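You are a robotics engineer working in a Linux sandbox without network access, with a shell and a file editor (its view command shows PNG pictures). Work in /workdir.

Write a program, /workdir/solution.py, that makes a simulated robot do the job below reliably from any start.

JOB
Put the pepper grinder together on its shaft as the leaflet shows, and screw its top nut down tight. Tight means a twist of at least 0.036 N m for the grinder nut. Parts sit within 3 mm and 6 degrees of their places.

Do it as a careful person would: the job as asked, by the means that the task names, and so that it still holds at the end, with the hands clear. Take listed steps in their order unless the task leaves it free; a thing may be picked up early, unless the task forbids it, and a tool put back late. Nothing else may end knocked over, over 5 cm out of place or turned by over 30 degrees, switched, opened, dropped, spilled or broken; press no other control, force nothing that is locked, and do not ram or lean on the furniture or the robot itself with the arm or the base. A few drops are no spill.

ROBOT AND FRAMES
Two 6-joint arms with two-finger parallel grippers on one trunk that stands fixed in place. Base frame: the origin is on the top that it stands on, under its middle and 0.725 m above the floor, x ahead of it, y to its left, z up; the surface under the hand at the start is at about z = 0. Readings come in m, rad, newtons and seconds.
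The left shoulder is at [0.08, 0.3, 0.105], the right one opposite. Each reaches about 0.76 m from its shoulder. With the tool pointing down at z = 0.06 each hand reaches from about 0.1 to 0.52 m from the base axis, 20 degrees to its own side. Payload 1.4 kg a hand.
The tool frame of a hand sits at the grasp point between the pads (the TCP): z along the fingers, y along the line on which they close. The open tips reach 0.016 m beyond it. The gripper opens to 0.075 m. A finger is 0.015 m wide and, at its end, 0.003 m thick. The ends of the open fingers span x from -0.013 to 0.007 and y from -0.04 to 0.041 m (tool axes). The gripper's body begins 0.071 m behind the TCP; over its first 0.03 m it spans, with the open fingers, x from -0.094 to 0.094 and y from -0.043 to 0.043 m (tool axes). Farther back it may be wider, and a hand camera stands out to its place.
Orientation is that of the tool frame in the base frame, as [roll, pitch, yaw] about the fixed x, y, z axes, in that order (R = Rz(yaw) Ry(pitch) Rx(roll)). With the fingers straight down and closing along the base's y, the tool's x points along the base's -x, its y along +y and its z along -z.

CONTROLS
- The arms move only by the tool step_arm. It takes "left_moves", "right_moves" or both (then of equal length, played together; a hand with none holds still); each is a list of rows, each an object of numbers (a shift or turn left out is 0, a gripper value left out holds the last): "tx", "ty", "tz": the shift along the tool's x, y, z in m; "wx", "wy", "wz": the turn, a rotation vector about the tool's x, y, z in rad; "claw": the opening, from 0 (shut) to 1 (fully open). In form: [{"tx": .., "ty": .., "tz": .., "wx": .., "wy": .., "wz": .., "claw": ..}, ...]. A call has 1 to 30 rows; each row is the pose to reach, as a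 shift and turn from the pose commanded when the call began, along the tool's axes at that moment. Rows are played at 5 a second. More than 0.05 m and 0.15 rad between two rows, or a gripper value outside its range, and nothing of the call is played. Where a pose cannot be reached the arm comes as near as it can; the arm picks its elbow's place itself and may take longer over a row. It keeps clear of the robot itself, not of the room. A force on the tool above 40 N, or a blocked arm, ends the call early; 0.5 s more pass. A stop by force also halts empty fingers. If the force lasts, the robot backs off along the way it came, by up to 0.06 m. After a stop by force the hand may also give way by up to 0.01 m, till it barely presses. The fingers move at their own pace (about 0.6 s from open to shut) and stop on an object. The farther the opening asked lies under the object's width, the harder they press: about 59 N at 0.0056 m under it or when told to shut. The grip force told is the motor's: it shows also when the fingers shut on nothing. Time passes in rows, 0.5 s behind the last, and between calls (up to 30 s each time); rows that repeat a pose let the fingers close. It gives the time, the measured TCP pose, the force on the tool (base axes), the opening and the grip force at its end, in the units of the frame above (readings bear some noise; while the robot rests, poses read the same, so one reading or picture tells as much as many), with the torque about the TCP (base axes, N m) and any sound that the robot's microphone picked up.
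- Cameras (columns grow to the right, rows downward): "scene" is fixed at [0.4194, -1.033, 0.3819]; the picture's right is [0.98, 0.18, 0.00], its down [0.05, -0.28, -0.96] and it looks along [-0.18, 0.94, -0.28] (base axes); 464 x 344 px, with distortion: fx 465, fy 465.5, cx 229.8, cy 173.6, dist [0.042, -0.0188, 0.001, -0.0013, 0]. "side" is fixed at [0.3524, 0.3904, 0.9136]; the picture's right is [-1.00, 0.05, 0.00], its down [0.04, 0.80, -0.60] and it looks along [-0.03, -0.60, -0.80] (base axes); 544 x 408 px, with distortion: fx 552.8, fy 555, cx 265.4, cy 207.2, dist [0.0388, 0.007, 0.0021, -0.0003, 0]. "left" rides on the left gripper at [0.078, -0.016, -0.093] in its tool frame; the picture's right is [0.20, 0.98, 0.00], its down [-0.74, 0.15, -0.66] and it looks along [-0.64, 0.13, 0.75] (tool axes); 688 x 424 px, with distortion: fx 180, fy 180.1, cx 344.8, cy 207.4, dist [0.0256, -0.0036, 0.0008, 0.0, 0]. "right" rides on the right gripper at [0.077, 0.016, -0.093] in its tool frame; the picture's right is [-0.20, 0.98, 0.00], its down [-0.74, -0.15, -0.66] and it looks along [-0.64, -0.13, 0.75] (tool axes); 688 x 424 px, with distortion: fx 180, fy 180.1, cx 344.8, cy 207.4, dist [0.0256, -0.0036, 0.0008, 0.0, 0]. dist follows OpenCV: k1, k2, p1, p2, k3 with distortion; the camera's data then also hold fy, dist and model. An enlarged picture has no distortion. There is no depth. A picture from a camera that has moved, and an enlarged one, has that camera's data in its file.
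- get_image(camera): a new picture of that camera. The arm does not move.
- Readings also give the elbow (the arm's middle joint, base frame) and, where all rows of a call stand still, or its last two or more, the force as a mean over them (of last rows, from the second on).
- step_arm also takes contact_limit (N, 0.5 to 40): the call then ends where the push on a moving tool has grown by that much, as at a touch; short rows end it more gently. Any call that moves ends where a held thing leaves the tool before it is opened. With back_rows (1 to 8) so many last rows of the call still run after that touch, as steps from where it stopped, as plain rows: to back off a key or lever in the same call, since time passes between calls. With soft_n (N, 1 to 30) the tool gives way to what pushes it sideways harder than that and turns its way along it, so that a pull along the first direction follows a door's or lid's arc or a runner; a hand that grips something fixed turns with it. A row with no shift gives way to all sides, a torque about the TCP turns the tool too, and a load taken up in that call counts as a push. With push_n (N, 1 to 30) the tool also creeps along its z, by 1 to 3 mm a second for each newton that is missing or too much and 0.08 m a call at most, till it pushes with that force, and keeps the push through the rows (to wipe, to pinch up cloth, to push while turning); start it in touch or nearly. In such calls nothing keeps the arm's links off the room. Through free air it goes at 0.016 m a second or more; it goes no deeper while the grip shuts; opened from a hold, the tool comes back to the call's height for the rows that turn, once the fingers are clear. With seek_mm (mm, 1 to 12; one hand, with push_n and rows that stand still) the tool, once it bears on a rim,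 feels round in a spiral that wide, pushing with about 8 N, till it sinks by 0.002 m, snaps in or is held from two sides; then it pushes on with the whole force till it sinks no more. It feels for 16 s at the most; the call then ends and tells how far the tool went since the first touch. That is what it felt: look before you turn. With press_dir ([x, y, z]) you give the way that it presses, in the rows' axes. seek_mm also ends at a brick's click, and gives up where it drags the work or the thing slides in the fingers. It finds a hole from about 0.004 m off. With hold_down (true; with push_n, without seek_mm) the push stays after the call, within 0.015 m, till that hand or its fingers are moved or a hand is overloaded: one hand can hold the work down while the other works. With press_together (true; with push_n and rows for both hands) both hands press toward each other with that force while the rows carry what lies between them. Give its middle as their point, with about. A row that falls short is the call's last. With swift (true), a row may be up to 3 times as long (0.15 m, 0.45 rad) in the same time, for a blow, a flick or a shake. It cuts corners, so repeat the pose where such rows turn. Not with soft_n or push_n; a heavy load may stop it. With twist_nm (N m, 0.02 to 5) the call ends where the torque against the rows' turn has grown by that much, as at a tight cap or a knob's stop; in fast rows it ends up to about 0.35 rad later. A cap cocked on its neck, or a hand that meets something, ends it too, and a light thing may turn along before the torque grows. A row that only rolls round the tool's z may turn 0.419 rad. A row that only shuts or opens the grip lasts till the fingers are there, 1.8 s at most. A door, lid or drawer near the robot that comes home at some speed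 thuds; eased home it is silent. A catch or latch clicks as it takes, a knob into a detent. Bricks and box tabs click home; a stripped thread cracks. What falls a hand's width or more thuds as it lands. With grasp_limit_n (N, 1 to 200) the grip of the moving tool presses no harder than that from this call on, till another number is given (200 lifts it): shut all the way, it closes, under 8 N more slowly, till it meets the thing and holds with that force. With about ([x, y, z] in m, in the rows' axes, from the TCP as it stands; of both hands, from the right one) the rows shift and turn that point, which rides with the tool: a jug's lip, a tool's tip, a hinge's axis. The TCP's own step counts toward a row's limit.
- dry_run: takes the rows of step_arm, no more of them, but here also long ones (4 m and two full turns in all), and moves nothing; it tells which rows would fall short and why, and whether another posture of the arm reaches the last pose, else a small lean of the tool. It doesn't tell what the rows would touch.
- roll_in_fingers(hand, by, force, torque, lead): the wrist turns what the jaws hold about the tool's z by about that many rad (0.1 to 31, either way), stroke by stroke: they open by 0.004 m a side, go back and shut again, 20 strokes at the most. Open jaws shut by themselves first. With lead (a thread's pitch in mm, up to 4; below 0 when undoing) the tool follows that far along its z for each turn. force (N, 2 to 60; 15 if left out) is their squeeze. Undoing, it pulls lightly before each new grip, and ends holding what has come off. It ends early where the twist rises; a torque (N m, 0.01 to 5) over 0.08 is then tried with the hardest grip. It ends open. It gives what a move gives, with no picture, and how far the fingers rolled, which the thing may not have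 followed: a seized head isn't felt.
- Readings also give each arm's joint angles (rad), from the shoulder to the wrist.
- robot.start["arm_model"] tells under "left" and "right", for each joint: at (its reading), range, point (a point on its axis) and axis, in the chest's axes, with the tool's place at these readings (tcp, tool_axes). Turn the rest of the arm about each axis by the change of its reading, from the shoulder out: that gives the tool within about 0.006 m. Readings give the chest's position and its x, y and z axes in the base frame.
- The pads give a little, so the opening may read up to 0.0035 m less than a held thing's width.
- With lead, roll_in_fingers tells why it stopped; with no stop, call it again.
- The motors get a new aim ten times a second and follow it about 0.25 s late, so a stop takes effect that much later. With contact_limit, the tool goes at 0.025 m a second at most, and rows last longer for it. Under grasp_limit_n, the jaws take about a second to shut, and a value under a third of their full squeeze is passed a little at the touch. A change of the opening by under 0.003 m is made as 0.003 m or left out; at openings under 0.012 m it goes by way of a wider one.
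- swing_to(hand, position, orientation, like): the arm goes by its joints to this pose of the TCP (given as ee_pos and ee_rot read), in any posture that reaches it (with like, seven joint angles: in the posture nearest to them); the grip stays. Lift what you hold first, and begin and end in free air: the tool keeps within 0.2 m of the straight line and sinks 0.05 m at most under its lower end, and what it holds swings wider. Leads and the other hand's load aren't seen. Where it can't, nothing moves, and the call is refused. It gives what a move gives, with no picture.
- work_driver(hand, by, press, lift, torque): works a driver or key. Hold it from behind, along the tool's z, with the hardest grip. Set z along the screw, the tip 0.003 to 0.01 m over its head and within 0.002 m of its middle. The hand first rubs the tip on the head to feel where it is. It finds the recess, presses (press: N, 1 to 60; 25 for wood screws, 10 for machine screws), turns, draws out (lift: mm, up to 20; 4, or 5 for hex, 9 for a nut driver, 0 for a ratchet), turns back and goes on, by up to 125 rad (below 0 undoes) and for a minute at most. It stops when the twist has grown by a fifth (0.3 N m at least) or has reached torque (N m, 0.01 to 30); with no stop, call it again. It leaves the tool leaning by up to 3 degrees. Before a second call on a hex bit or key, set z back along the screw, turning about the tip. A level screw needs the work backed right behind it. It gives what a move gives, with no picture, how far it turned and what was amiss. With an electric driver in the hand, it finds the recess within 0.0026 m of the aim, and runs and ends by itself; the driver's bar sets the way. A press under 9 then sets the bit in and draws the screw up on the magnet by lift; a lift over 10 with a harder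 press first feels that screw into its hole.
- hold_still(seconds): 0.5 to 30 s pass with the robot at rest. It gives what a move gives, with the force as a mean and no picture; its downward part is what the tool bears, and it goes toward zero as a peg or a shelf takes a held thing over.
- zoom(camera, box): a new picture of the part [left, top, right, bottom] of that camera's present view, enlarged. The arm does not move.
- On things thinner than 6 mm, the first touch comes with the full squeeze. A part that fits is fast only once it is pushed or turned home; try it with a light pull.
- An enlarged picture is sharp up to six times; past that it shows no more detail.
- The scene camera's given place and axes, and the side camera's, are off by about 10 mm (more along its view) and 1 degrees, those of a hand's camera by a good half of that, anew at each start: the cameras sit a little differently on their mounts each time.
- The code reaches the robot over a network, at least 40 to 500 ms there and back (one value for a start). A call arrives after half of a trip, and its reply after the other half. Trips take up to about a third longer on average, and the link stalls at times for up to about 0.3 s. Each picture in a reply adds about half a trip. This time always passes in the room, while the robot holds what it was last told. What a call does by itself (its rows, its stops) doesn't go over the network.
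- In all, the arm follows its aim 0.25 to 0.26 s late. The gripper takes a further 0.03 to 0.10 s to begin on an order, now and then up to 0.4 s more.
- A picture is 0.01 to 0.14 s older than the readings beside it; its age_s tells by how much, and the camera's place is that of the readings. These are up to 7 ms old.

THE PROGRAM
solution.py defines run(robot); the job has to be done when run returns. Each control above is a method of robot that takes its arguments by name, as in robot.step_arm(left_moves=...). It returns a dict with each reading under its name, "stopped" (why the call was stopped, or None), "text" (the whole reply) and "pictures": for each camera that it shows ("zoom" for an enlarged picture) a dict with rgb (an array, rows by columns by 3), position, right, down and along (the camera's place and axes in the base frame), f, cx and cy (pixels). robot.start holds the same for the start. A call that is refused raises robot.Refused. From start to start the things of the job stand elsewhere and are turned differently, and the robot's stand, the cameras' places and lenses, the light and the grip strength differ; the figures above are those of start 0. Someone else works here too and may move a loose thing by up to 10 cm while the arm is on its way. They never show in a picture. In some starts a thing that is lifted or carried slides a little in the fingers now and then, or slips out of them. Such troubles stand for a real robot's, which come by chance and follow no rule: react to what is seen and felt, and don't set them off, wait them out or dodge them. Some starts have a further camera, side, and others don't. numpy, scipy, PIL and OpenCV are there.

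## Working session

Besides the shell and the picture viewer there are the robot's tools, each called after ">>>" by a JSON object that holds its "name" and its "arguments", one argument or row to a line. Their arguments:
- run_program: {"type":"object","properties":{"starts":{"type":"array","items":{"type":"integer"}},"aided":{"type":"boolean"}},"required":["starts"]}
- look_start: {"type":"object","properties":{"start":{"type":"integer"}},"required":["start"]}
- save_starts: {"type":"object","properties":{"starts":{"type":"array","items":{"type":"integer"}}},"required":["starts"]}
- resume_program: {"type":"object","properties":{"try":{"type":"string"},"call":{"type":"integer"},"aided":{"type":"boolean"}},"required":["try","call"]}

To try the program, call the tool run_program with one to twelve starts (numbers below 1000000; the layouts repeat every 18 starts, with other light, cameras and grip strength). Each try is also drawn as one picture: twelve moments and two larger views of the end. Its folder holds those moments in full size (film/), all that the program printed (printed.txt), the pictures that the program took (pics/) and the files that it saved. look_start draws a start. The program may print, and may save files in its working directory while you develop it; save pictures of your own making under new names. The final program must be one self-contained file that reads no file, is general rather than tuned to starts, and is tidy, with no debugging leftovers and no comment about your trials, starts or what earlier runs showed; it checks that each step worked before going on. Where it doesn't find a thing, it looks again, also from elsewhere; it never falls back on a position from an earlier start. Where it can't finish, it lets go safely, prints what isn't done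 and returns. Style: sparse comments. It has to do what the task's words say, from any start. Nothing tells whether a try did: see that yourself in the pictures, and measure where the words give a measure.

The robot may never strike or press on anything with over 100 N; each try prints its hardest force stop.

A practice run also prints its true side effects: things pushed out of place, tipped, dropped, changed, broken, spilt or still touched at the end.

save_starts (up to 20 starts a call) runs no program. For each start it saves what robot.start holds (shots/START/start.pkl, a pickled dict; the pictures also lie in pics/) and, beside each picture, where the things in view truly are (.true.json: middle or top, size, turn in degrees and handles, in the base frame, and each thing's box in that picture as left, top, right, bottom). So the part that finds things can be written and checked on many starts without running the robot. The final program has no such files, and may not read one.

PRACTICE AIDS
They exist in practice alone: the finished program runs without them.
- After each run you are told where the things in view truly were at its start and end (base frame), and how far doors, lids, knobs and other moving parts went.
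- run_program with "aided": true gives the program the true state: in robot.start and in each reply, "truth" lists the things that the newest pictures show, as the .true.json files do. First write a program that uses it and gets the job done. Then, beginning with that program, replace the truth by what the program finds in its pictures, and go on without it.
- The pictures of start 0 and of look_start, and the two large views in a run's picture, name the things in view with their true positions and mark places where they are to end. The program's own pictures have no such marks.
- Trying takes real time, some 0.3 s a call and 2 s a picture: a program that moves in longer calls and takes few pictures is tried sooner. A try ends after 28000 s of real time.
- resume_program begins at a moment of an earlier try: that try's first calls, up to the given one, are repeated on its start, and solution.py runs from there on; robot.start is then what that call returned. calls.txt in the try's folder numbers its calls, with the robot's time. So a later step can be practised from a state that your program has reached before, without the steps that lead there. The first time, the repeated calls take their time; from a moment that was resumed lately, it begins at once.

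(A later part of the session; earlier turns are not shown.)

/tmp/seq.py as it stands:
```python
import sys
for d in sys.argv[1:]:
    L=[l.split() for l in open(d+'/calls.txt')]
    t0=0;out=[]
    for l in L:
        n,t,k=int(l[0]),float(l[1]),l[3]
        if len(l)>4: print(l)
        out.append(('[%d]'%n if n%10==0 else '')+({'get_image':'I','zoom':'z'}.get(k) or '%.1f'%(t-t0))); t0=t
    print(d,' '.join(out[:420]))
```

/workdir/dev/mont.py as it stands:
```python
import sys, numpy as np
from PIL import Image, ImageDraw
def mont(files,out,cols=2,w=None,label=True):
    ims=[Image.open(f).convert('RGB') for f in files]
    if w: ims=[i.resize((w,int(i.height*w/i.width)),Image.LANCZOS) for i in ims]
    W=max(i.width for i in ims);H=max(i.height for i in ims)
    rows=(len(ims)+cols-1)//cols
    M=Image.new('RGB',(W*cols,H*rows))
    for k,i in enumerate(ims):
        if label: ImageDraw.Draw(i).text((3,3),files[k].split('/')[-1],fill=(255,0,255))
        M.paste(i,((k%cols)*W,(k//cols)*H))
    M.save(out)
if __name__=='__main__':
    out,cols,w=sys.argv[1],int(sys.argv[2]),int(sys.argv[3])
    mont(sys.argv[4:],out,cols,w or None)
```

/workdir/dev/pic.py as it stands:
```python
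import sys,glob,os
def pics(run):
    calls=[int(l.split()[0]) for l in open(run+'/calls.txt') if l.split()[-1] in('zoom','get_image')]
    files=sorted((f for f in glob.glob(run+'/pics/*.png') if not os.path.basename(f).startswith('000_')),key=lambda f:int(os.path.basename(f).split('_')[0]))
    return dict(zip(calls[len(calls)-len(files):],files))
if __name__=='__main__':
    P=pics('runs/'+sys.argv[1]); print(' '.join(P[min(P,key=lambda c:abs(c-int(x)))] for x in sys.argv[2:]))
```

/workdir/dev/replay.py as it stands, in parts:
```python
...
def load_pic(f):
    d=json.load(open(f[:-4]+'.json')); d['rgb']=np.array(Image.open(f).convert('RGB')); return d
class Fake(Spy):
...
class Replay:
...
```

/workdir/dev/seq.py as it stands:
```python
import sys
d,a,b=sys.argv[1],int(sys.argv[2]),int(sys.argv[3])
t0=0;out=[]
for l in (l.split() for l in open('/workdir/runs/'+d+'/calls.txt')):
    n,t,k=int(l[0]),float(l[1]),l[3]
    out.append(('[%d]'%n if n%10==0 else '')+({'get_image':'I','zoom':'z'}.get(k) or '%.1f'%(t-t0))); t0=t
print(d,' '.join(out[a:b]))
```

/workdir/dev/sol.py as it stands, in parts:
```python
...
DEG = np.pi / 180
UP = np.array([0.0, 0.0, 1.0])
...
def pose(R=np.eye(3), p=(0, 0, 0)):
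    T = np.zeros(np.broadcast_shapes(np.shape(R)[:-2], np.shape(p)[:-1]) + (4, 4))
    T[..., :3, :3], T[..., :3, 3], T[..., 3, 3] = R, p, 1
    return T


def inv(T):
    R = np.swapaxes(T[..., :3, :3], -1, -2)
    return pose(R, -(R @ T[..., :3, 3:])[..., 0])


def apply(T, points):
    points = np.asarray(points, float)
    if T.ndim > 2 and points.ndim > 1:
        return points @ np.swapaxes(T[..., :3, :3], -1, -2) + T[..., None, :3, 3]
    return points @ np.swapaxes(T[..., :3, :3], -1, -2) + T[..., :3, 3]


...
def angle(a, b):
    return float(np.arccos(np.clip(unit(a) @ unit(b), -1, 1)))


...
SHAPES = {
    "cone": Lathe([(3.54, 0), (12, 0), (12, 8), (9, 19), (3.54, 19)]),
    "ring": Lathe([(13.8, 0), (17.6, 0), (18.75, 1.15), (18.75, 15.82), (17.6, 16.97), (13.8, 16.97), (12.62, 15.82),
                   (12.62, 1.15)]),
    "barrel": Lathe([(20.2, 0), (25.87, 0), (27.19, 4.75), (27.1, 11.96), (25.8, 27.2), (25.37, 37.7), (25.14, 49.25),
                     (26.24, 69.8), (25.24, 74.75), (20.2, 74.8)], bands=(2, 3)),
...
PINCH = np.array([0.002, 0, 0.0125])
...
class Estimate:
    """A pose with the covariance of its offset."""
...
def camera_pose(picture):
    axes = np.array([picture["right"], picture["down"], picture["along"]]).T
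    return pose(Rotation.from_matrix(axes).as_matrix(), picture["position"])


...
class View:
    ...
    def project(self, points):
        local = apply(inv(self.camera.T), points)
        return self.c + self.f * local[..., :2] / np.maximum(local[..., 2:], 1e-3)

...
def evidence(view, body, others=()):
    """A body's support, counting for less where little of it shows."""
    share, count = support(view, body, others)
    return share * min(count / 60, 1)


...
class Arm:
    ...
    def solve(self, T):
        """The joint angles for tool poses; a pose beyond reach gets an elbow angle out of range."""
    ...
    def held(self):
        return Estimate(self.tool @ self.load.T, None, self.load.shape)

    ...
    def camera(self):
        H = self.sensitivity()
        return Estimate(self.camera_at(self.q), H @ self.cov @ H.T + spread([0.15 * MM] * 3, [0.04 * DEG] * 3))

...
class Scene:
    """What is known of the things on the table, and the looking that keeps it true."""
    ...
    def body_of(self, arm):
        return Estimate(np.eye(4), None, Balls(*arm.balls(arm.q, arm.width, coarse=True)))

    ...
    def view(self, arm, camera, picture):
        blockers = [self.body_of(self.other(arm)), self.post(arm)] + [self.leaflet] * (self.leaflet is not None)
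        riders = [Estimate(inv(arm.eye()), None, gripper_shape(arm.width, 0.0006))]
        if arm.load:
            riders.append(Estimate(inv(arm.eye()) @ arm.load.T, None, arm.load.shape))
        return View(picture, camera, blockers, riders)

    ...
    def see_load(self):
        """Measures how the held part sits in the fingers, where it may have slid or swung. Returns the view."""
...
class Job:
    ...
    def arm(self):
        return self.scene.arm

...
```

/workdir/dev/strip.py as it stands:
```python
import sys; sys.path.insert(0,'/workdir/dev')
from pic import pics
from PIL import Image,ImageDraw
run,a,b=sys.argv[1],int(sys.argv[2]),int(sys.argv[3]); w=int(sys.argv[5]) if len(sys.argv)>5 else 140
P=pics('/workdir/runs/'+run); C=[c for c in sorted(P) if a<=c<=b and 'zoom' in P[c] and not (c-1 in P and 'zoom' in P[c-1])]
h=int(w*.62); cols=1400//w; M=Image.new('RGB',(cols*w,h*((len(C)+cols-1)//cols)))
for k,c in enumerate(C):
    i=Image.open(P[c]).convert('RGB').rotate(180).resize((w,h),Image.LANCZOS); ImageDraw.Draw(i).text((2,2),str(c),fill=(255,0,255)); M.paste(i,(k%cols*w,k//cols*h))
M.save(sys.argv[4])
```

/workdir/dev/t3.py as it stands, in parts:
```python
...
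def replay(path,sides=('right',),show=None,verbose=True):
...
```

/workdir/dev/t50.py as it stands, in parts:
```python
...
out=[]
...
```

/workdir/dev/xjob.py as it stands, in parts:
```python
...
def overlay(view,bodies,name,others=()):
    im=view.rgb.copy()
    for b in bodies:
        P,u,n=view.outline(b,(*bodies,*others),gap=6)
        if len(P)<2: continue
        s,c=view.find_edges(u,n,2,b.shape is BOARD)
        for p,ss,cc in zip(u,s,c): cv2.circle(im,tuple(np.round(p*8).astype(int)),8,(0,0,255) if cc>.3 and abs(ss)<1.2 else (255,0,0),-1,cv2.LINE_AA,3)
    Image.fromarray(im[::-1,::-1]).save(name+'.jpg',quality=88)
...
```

View /tmp/s1031.png

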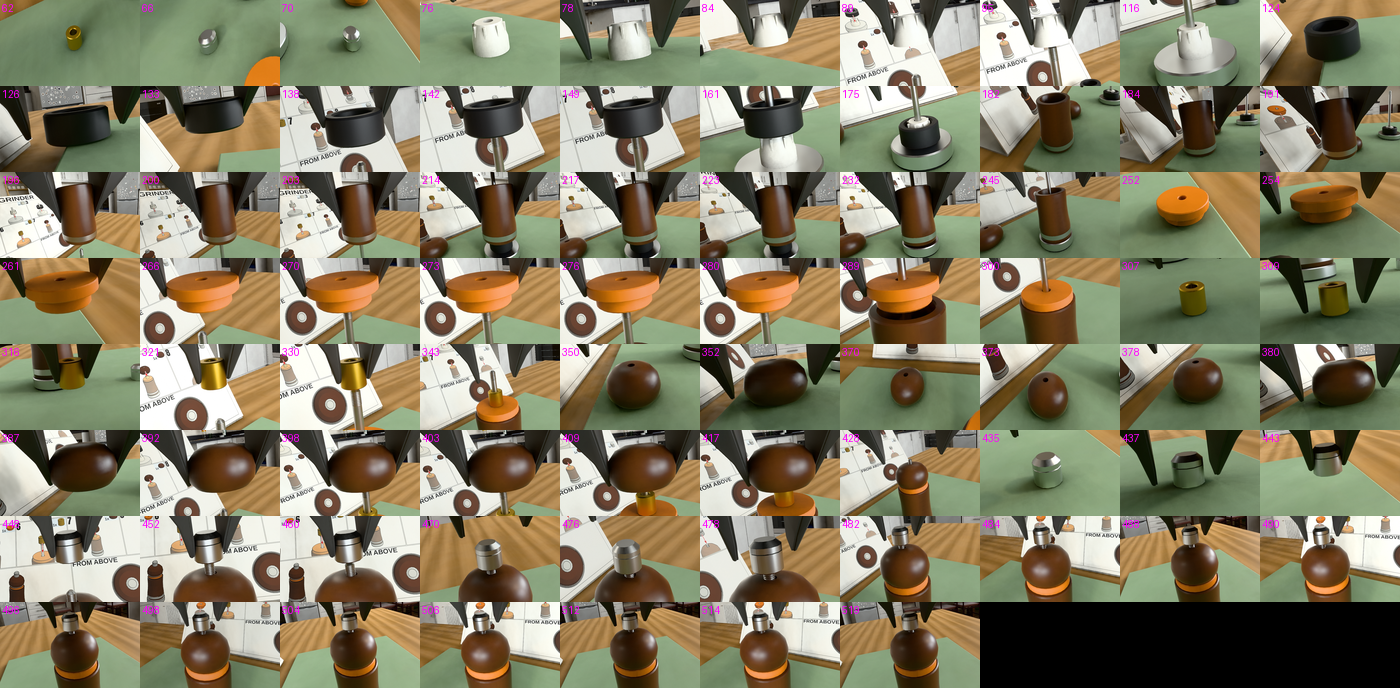

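View /tmp/s1034.png

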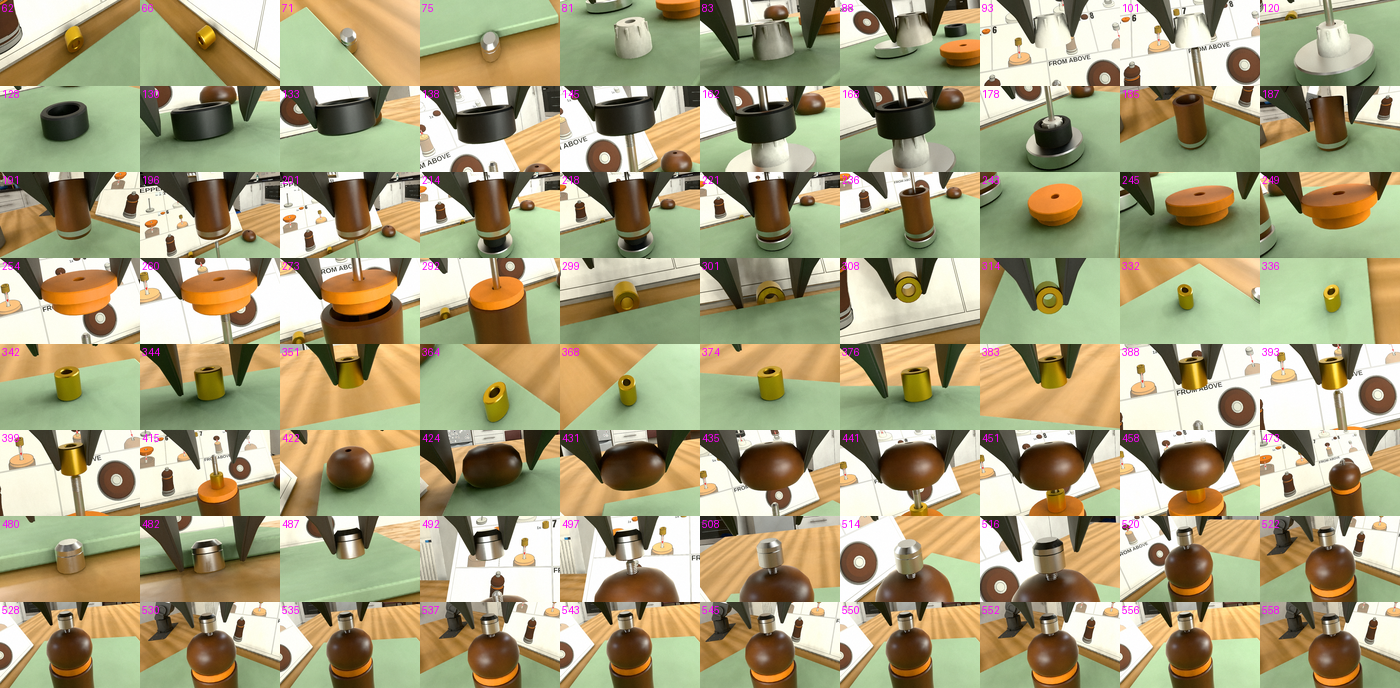

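View /tmp/s1030.png

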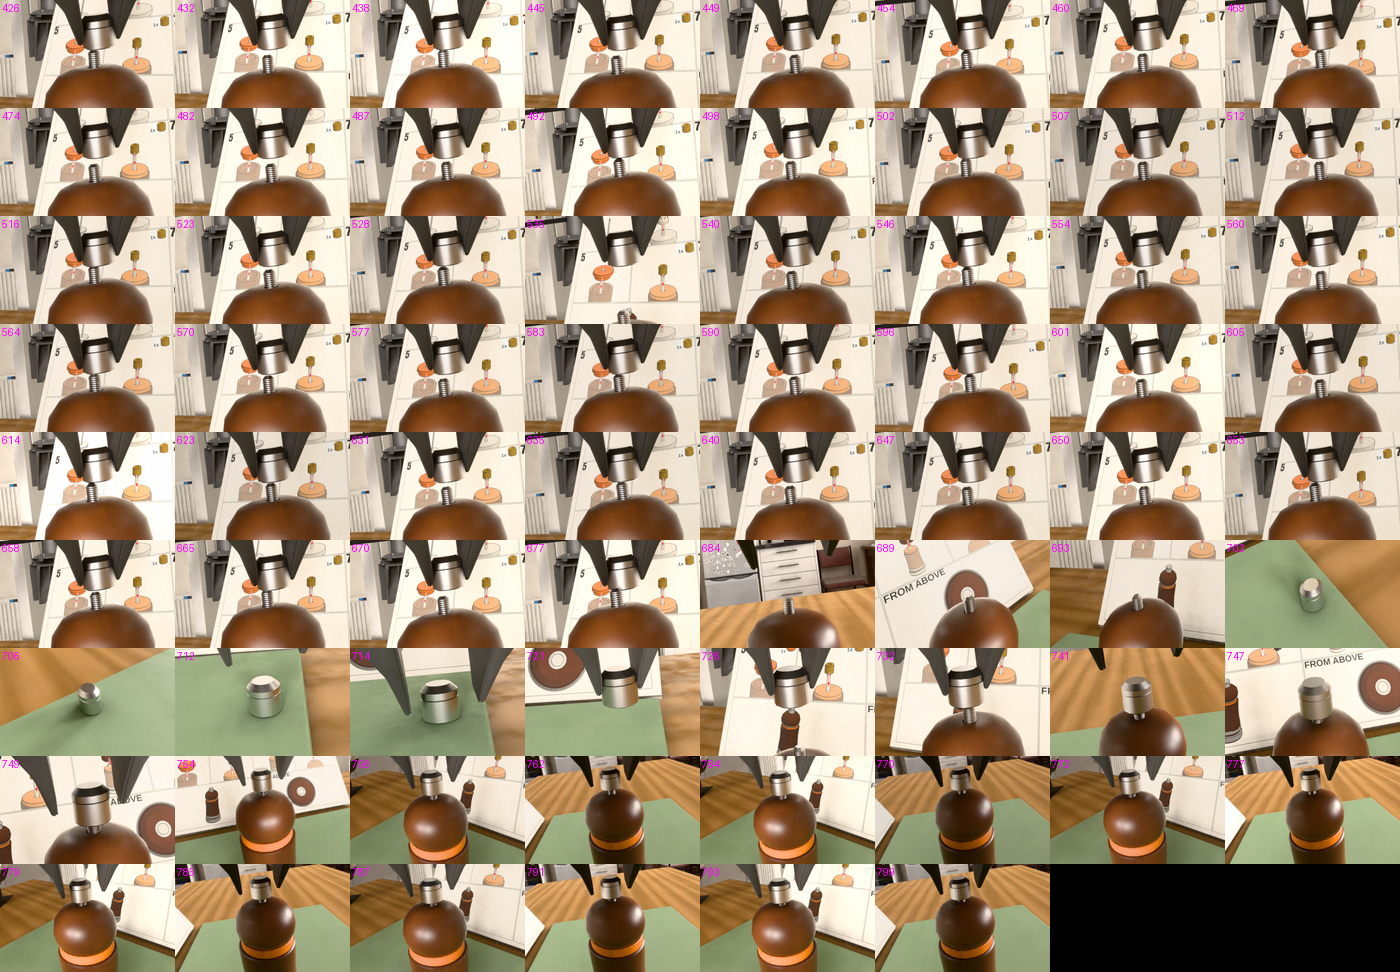

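>>> {"name": "save_starts", "arguments": {
  "starts": [1030]
}}

```text
shots/1030: start.pkl, pics/000_scene.true.json, pics/000_right.true.json, pics/000_left.true.json, pics/000_side.true.json
```

```bash
cd /workdir
sed -n '/^class Scene/,/    def begin/p' dev/sol.py | head -50; sed -n '/    def picture/,/    def look/p' dev/sol.py; python dev/seq.py 043_start1030 395 440; ls shots/1030
```

```text
class Scene:
    """What is known of the things on the table, and the looking that keeps it true."""

    def __init__(self, robot):
        self.robot = robot
        self.random = np.random.default_rng(0)
        self.arms = [Arm(robot, side) for side in ("right", "left")]
        self.board = self.leaflet = self.foot = None
        self.loose, self.last_seen, self.tried = {}, {}, {}
        self.stack = {}  # the poses of the parts on the shaft, in the foot's frame
        self.views = []

    def begin(self):
    def picture(self, points=None):
        """A new view of the working hand's camera: the whole picture, or enlarged round these points."""
        arm = self.arm
        if points is None:
            whole = self.robot.get_image(camera=arm.side)["pictures"][arm.side]
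            arm.find_fingers(whole)
            return self.view(arm, arm.camera(), whole)
        pixels, size = self.pixels(points)
        pixels = np.clip(pixels, 0, size)
        half = size * np.clip((np.ptp(pixels, axis=0) / size).max(), 1 / 6, 0.9) / 2
        middle = np.clip((pixels.min(0) + pixels.max(0)) / 2, half, size - half)
        frame = [int(round(x)) for x in np.r_[middle - half, middle + half]]
        return self.view(arm, arm.camera(), self.robot.zoom(camera=arm.side, box=frame)["pictures"]["zoom"])

    def view(self, arm, camera, picture):
        blockers = [self.body_of(self.other(arm)), self.post(arm)] + [self.leaflet] * (self.leaflet is not None)
        riders = [Estimate(inv(arm.eye()), None, gripper_shape(arm.width, 0.0006))]
        if arm.load:
            riders.append(Estimate(inv(arm.eye()) @ arm.load.T, None, arm.load.shape))
        return View(picture, camera, blockers, riders)

    def look(self):
043_start1030 1.5 1.4 z 4.0 [400]1.2 1.8 I z z 4.0 1.0 z z 3.8 [410]z z 4.5 z z 4.2 1.2 1.1 z z [420]3.9 1.0 1.0 1.0 1.0 1.6 z z 4.2 1.0 [430]1.0 1.1 z z 3.8 1.1 1.0 1.6 z z [440]4.4
pics
start.pkl
```

```bash
cd /workdir && cat > dev/t63.py <<'EOF'
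exec(open('/workdir/dev/replay.py').read())
from mont import mont
P=pics('/workdir/runs/043_start1030')
def scene():
    f=Fake(P,0); f.start=pickle.load(open('shots/1030/start.pkl','rb')); s=Scene(f); s.standing=lambda *a:[]
    s.post=lambda a:s.body_of(s.arms[1]); s.arm.width=.0168; return s
def at(s,call):
    s.robot.n=call-1; a=s.arm; a.reading=camera_pose(load_pic(P[call]))@inv(a.mount); a.q=a.solve(a.reading)
if __name__=='__main__':
    print({c:P[c][-14:] for c in P if 386<c<412})
    j=load_pic(P[402]),load_pic(P[403]); print(j[0]['along'],j[1]['along'])
    s=scene(); arm=s.arm; at(s,398); shape=SHAPES['nut']
    arm.load=Estimate(inv(arm.tool)@pose(p=apply(arm.tool,PINCH)),None,shape); files=[]
    for call in (398,403,407,410,413,418):
        at(s,call); view=s.see_load(); r=view.riders.pop(); held=Estimate(view.camera.T@r.T,None,shape)
        print(call,np.round((arm.load.at-PINCH)*1e3,1),'tilt %.1f'%(angle(arm.held.axis,UP)/DEG),'ev %.2f'%evidence(view,held),'px',view.project(held.at),view.size/2)
        overlay(view,[held],'/tmp/n%d'%call); files.append('/tmp/n%d.jpg'%call)
    mont(files,'/tmp/n.png',3,460)
EOF
python dev/t63.py
```

```text
{390: '/430_right.png', 391: 's/431_zoom.png', 393: 's/433_zoom.png', 398: 's/439_zoom.png', 402: '/443_right.png', 403: 's/444_zoom.png', 404: 's/445_zoom.png', 407: 's/448_zoom.png', 408: 's/449_zoom.png', 410: 's/451_zoom.png', 411: 's/452_zoom.png'}
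[0.3993, 0.9161, -0.0362] [0.3991, 0.9162, -0.0362]
398 [-0.  -0.2 -0.1] tilt 1.1 ev 0.60 px [327.57 289.91] [344. 210.]
403 [ 1.7  0.4 -1.4] tilt 2.7 ev 0.51 px [332.13 286.67] [344. 210.]
407 [ 1.6  0.3 -1.3] tilt 1.5 ev 0.53 px [329.28 291.83] [344. 210.]
410 [ 1.5  0.3 -1.2] tilt 1.6 ev 0.51 px [329.52 291.79] [344. 210.]
413 [ 1.4  0.1 -1.1] tilt 2.7 ev 0.51 px [330.52 292.08] [344. 210.]
418 [ 1.8  0.3 -1.5] tilt 2.8 ev 0.53 px [303.14 296.53] [344. 210.]
```

View /tmp/n.png

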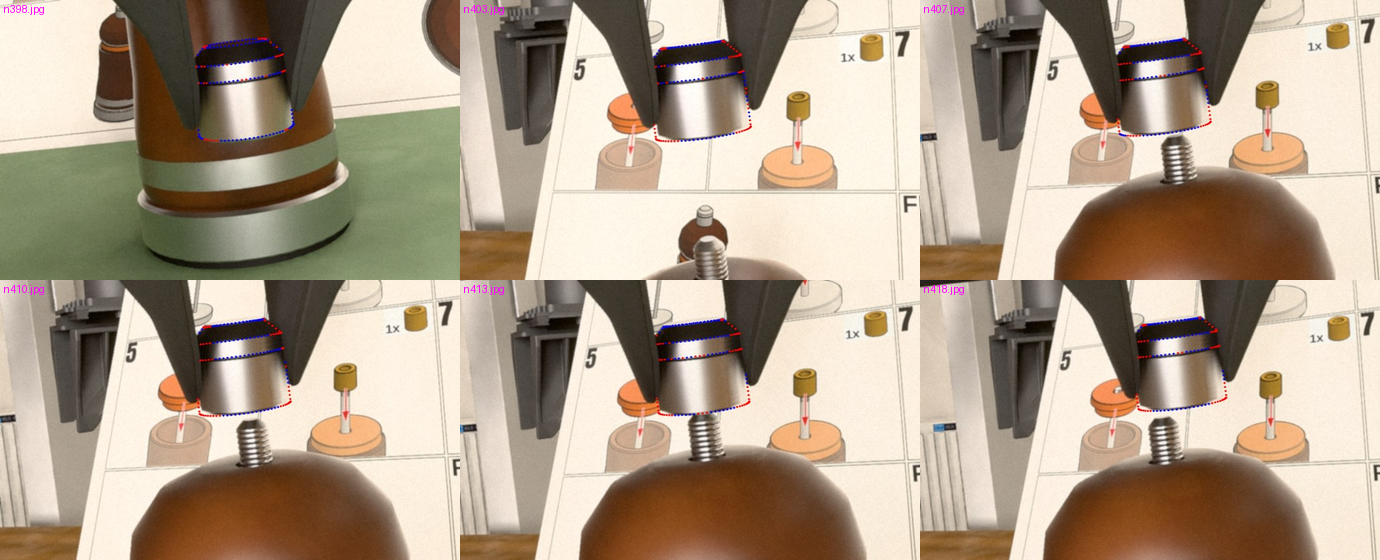

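```bash
cd /workdir; cat > /tmp/y.py <<'EOF'
exec(open('/workdir/dev/replay.py').read())
Y={}
for d in sorted(sum([glob.glob('runs/%s_*'%r) for r in ('028','029','031','033','036')],[])):
    R=Replay(d[5:]); seen=set()
    for ev in R.events:
        if ev['kind']!='watch': continue
        job=R.job(ev['call']); n=job.todo[0]
        if n in seen: continue
        seen.add(n); Y.setdefault(n,[]).append(job.arm.load.at[1]*1e3)
for n,y in Y.items(): print(n,len(y),np.round(np.percentile(y,[0,10,50,90,100]),2))
EOF
python /tmp/y.py; grep -n "^def spread" -A4 dev/sol.py; grep -n "^def nudged" -A5 dev/sol.py; grep -n "^from\|^import" dev/sol.py
```

```text
cone 35 [-0.62 -0.42 -0.07  0.21  0.43]
ring 35 [-0.55 -0.36 -0.1   0.16  0.21]
barrel 35 [-0.51 -0.3  -0.02  0.26  0.43]
guide 35 [-0.48 -0.32 -0.03  0.19  0.3 ]
collar 34 [-0.41 -0.31 -0.01  0.21  0.32]
head 34 [-0.44 -0.32 -0.08  0.16  0.29]
nut 33 [-0.55 -0.38 -0.02  0.12  0.31]
108:def spread(*sigmas):
109-    return np.diag(np.square(np.hstack(sigmas).astype(float)))
110-
111-
112-class Lathe:
68:def nudged(T, d):
69-    """T shifted by d[:3] and turned by d[3:] about its own origin, both in world axes."""
70-    return pose(rot(d[3:]) @ T[:3, :3], T[:3, 3] + d[:3])
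71-
72-
73-def offset(T, origin):
6:import copy
7:from contextlib import suppress
8:from functools import cached_property
10:import cv2
11:import numpy as np
12:from scipy import ndimage
13:from scipy.sparse import csgraph
14:from scipy.spatial import ConvexHull
15:from scipy.spatial.transform import Rotation
```

```bash
cd /workdir; ls; cmp solution.py dev/bak/solution_043.py && echo same; wc -l solution.py dev/src/*
```

```text
__pycache__
dev
pics
runs
shots
solution.py
start0
same
  2172 solution.py
   109 dev/src/a_base.py
   154 dev/src/b_shapes.py
    62 dev/src/c_parts.py
   239 dev/src/d_vision.py
   240 dev/src/e_arm.py
   108 dev/src/f_space.py
    61 dev/src/g0_board.py
   119 dev/src/g1_find.py
   430 dev/src/g_scene.py
   196 dev/src/h_plan.py
   454 dev/src/i_job.py
  4344 total
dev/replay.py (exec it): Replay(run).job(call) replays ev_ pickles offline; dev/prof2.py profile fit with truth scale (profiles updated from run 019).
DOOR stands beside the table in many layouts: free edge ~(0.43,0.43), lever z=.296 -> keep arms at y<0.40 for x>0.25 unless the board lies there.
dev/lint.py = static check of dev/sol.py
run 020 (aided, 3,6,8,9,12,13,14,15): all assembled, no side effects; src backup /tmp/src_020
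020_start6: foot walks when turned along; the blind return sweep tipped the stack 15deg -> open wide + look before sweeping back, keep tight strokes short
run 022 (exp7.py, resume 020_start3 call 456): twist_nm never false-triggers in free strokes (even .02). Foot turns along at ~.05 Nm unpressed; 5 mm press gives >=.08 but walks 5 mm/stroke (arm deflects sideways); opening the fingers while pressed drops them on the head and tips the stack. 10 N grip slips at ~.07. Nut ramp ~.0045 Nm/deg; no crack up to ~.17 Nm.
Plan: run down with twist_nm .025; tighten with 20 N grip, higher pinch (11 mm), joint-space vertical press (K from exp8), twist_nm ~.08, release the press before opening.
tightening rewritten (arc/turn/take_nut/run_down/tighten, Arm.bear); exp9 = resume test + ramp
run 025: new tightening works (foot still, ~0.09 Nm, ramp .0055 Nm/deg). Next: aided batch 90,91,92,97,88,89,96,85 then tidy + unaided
run 026 (aided 90,91,92,97,88,89,96,85): 7 ok; 96 failed (collar on table, arm stopped, phantom load loop); 92 two force stops; 85 setbacks. backup dev/bak/src_026
```

```bash
cd /workdir; grep -n "def see_load" -A 75 dev/src/g_scene.py
```

```text
243:    def see_load(self):
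244-        """Measures how the held part sits in the fingers, where it may have slid or swung. Returns the view."""
245-        arm, shape = self.arm, self.arm.load.shape
246-        view = self.picture(np.r_[around(arm.held, 0.006), [arm.held.at - (shape.height / 2 + 0.03) * UP]])
247-        rider, others = view.riders.pop(), self.standing()
248-        pinch, before = view.camera.T @ inv(arm.eye()) @ pose(p=PINCH), pose(p=-PINCH) @ arm.load.T
249-        slips = [(depth * unit(arm.held.at - view.camera.at), 0) for depth in (0, 0.005, -0.005)]
250-        slips += [(-slide * UP, swing) for slide in np.arange(0, min(shape.height, 0.04), 0.007) for swing in (0, 14, -14)]
251-        tries = []
252-        for shift, swing in slips + [(0 * UP, 30), (0 * UP, -30)]:
253-            held = Estimate(shifted(pinch @ pose(about(1, swing * DEG)) @ before, shift), None, shape)
254-            for doubt in (3, 1)[not tries:]:
255-                follow(view, held, doubt ** 2 * spread([1.5 * MM] * 3, [3 * DEG] * 3), others)
256-            x, y, z = apply(inv(held.T), pinch[:3, 3])
257-            pinched = np.hypot(x, y) < shape.radius and abs(z) < shape.height / 2 + 0.005
258-            now = inv(pinch) @ held.T
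259-            oddness = np.linalg.norm((now @ inv(before))[:3, 3] / [0.08, 0.03, 0.08]) + 0.2 * angle(now[:3, 2], before[:3, 2])
260-            tries.append((pinched * evidence(view, held, others) - min(oddness, 0.22) - 0.03 * bool(tries), held))
261-            if tries[-1][0] > 0.62:
262-                break
263-        share, held = best_of(tries)
264-        if share < 0.22:
265-            raise Trouble("the part is not to be seen between the fingers")
266-        rider.T = inv(view.camera.T) @ held.T
267-        arm.load.T = arm.eye() @ rider.T
268-        view.riders.append(rider)
269-        return view
270-
271-    def see_foot(self, upper, doubtful=None):
272-        """Fits the foot, with what is on it, and the camera to this view and a lower one. False if it is gone."""
273-        marks = [self.disc()] + [part for name, part in self.mounted().items() if name in ORDER[3:]]
274-        lowest = next((mark for mark in marks if self.in_sight(mark.at)), marks[0])
275-        views, loose, tries = [self.picture(around(lowest, 0.008)), upper], list(self.loose.values()), []
276-        self.arm.cov[BASE, BASE] += spread([0.3 * MM, 0.3 * MM, MM], [0.05 * DEG] * 3)
277-        ahead = unit((self.foot.at - upper.camera.at) * [1, 1, 0])
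278-        rocking = np.r_[np.cross(ahead, UP) * SHAFT.height / 2, ahead]
279-        unsure = (doubtful, *ORDER[:3])
280-        for ignored, doubt, tilt in (((), 0.0007, 0), (unsure, 0.0007, 0), ((), 0.006, 0), ((), 0.0007, DEG)):
281-            cov = self.foot.cov + spread(doubt, doubt, [0] * 4) + np.outer(rocking, rocking) * tilt ** 2
282-            camera = self.arm.camera()
283-            whole, prior = self.assembly(righted(self.foot, 0), cov, ignored), camera.cov
284-            for view in views:
285-                view.camera = camera
286-            search(views[0], whole, loose)
287-            fit(views[:1], [whole], (6, 4), loose)
288-            sure, camera.cov = self.assembly(whole.T, cov, unsure), prior
289-            fit(views, [sure], (16, 12, 8)[:3 * bool(tilt)] + (6, 4, 3, 2, 2), loose)
290-            shares, counts = np.array([support(view, sure, loose) for view in views]).T
291-            tries.append((shares @ counts / (counts.sum() + 10) - 0.02 * len(tries), sure, camera))
292-            if tries[-1][0] > 0.58:
293-                break
294-        share, sure, upper.camera = best_of(tries)
295-        if share > 0.36:
296-            self.foot = Estimate(righted(sure, 0.7 * DEG), sure.cov * spread(1, 1, [0] * 4), self.foot.shape)
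297-            self.arm.learn(upper.camera)
298-        return share > 0.36
299-
300-    def viewpoints(self, aims, ranges, margin, count):
301-        """Clear postures from which the camera looks at one of the aims from within these ranges."""
302-        arm, draw, aims = self.arm, self.random.uniform, self.random.choice(np.atleast_2d(aims), count)
303-        out = np.arctan2(aims[:, 1] - arm.foot[1], aims[:, 0] - arm.foot[0])
304-        R = hand_poses(out + draw(-1.5, 1.5, count), draw(-0.3, 0.9, count))
305-        sight = unit(np.c_[draw(-0.4, 0, count), draw(-0.3, 0.3, count), np.ones(count)])
306-        local = arm.eye()[:3, 3] + sight * draw(*ranges, count)[:, None]
307-        q = arm.joints_for(pose(R, aims - (R @ local[..., None])[..., 0]))
308-        q = q[arm.slack(q) > 0.12]
309-        return q[self.way().clearance(q) > margin] if len(q) else q
310-
311-    def sights(self, q, points):
312-        """How well each point would show from each posture: about 1 from 0.3 m straight above."""
313-        tools = self.arm.tool_at(q)
314-        eyes = apply(tools, self.arm.eye()[:3, 3])[:, None]
315-        x, y, z = np.moveaxis((points - eyes) @ tools[:, :3, :3], -1, 0)
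316-        seen = (x > -0.65 * z) & (x < 0.1 * z) & (np.abs(y) < 1.1 * z)
317-        walls = [Estimate(self.leaflet.T, None, LEAFLET), self.body_of(self.other(self.arm))]
318-        tall = [Estimate(part.T, None, Balls(np.outer([-0.4, 0, 0.4], UP) * part.shape.height, part.shape.radius + 0.003))
```

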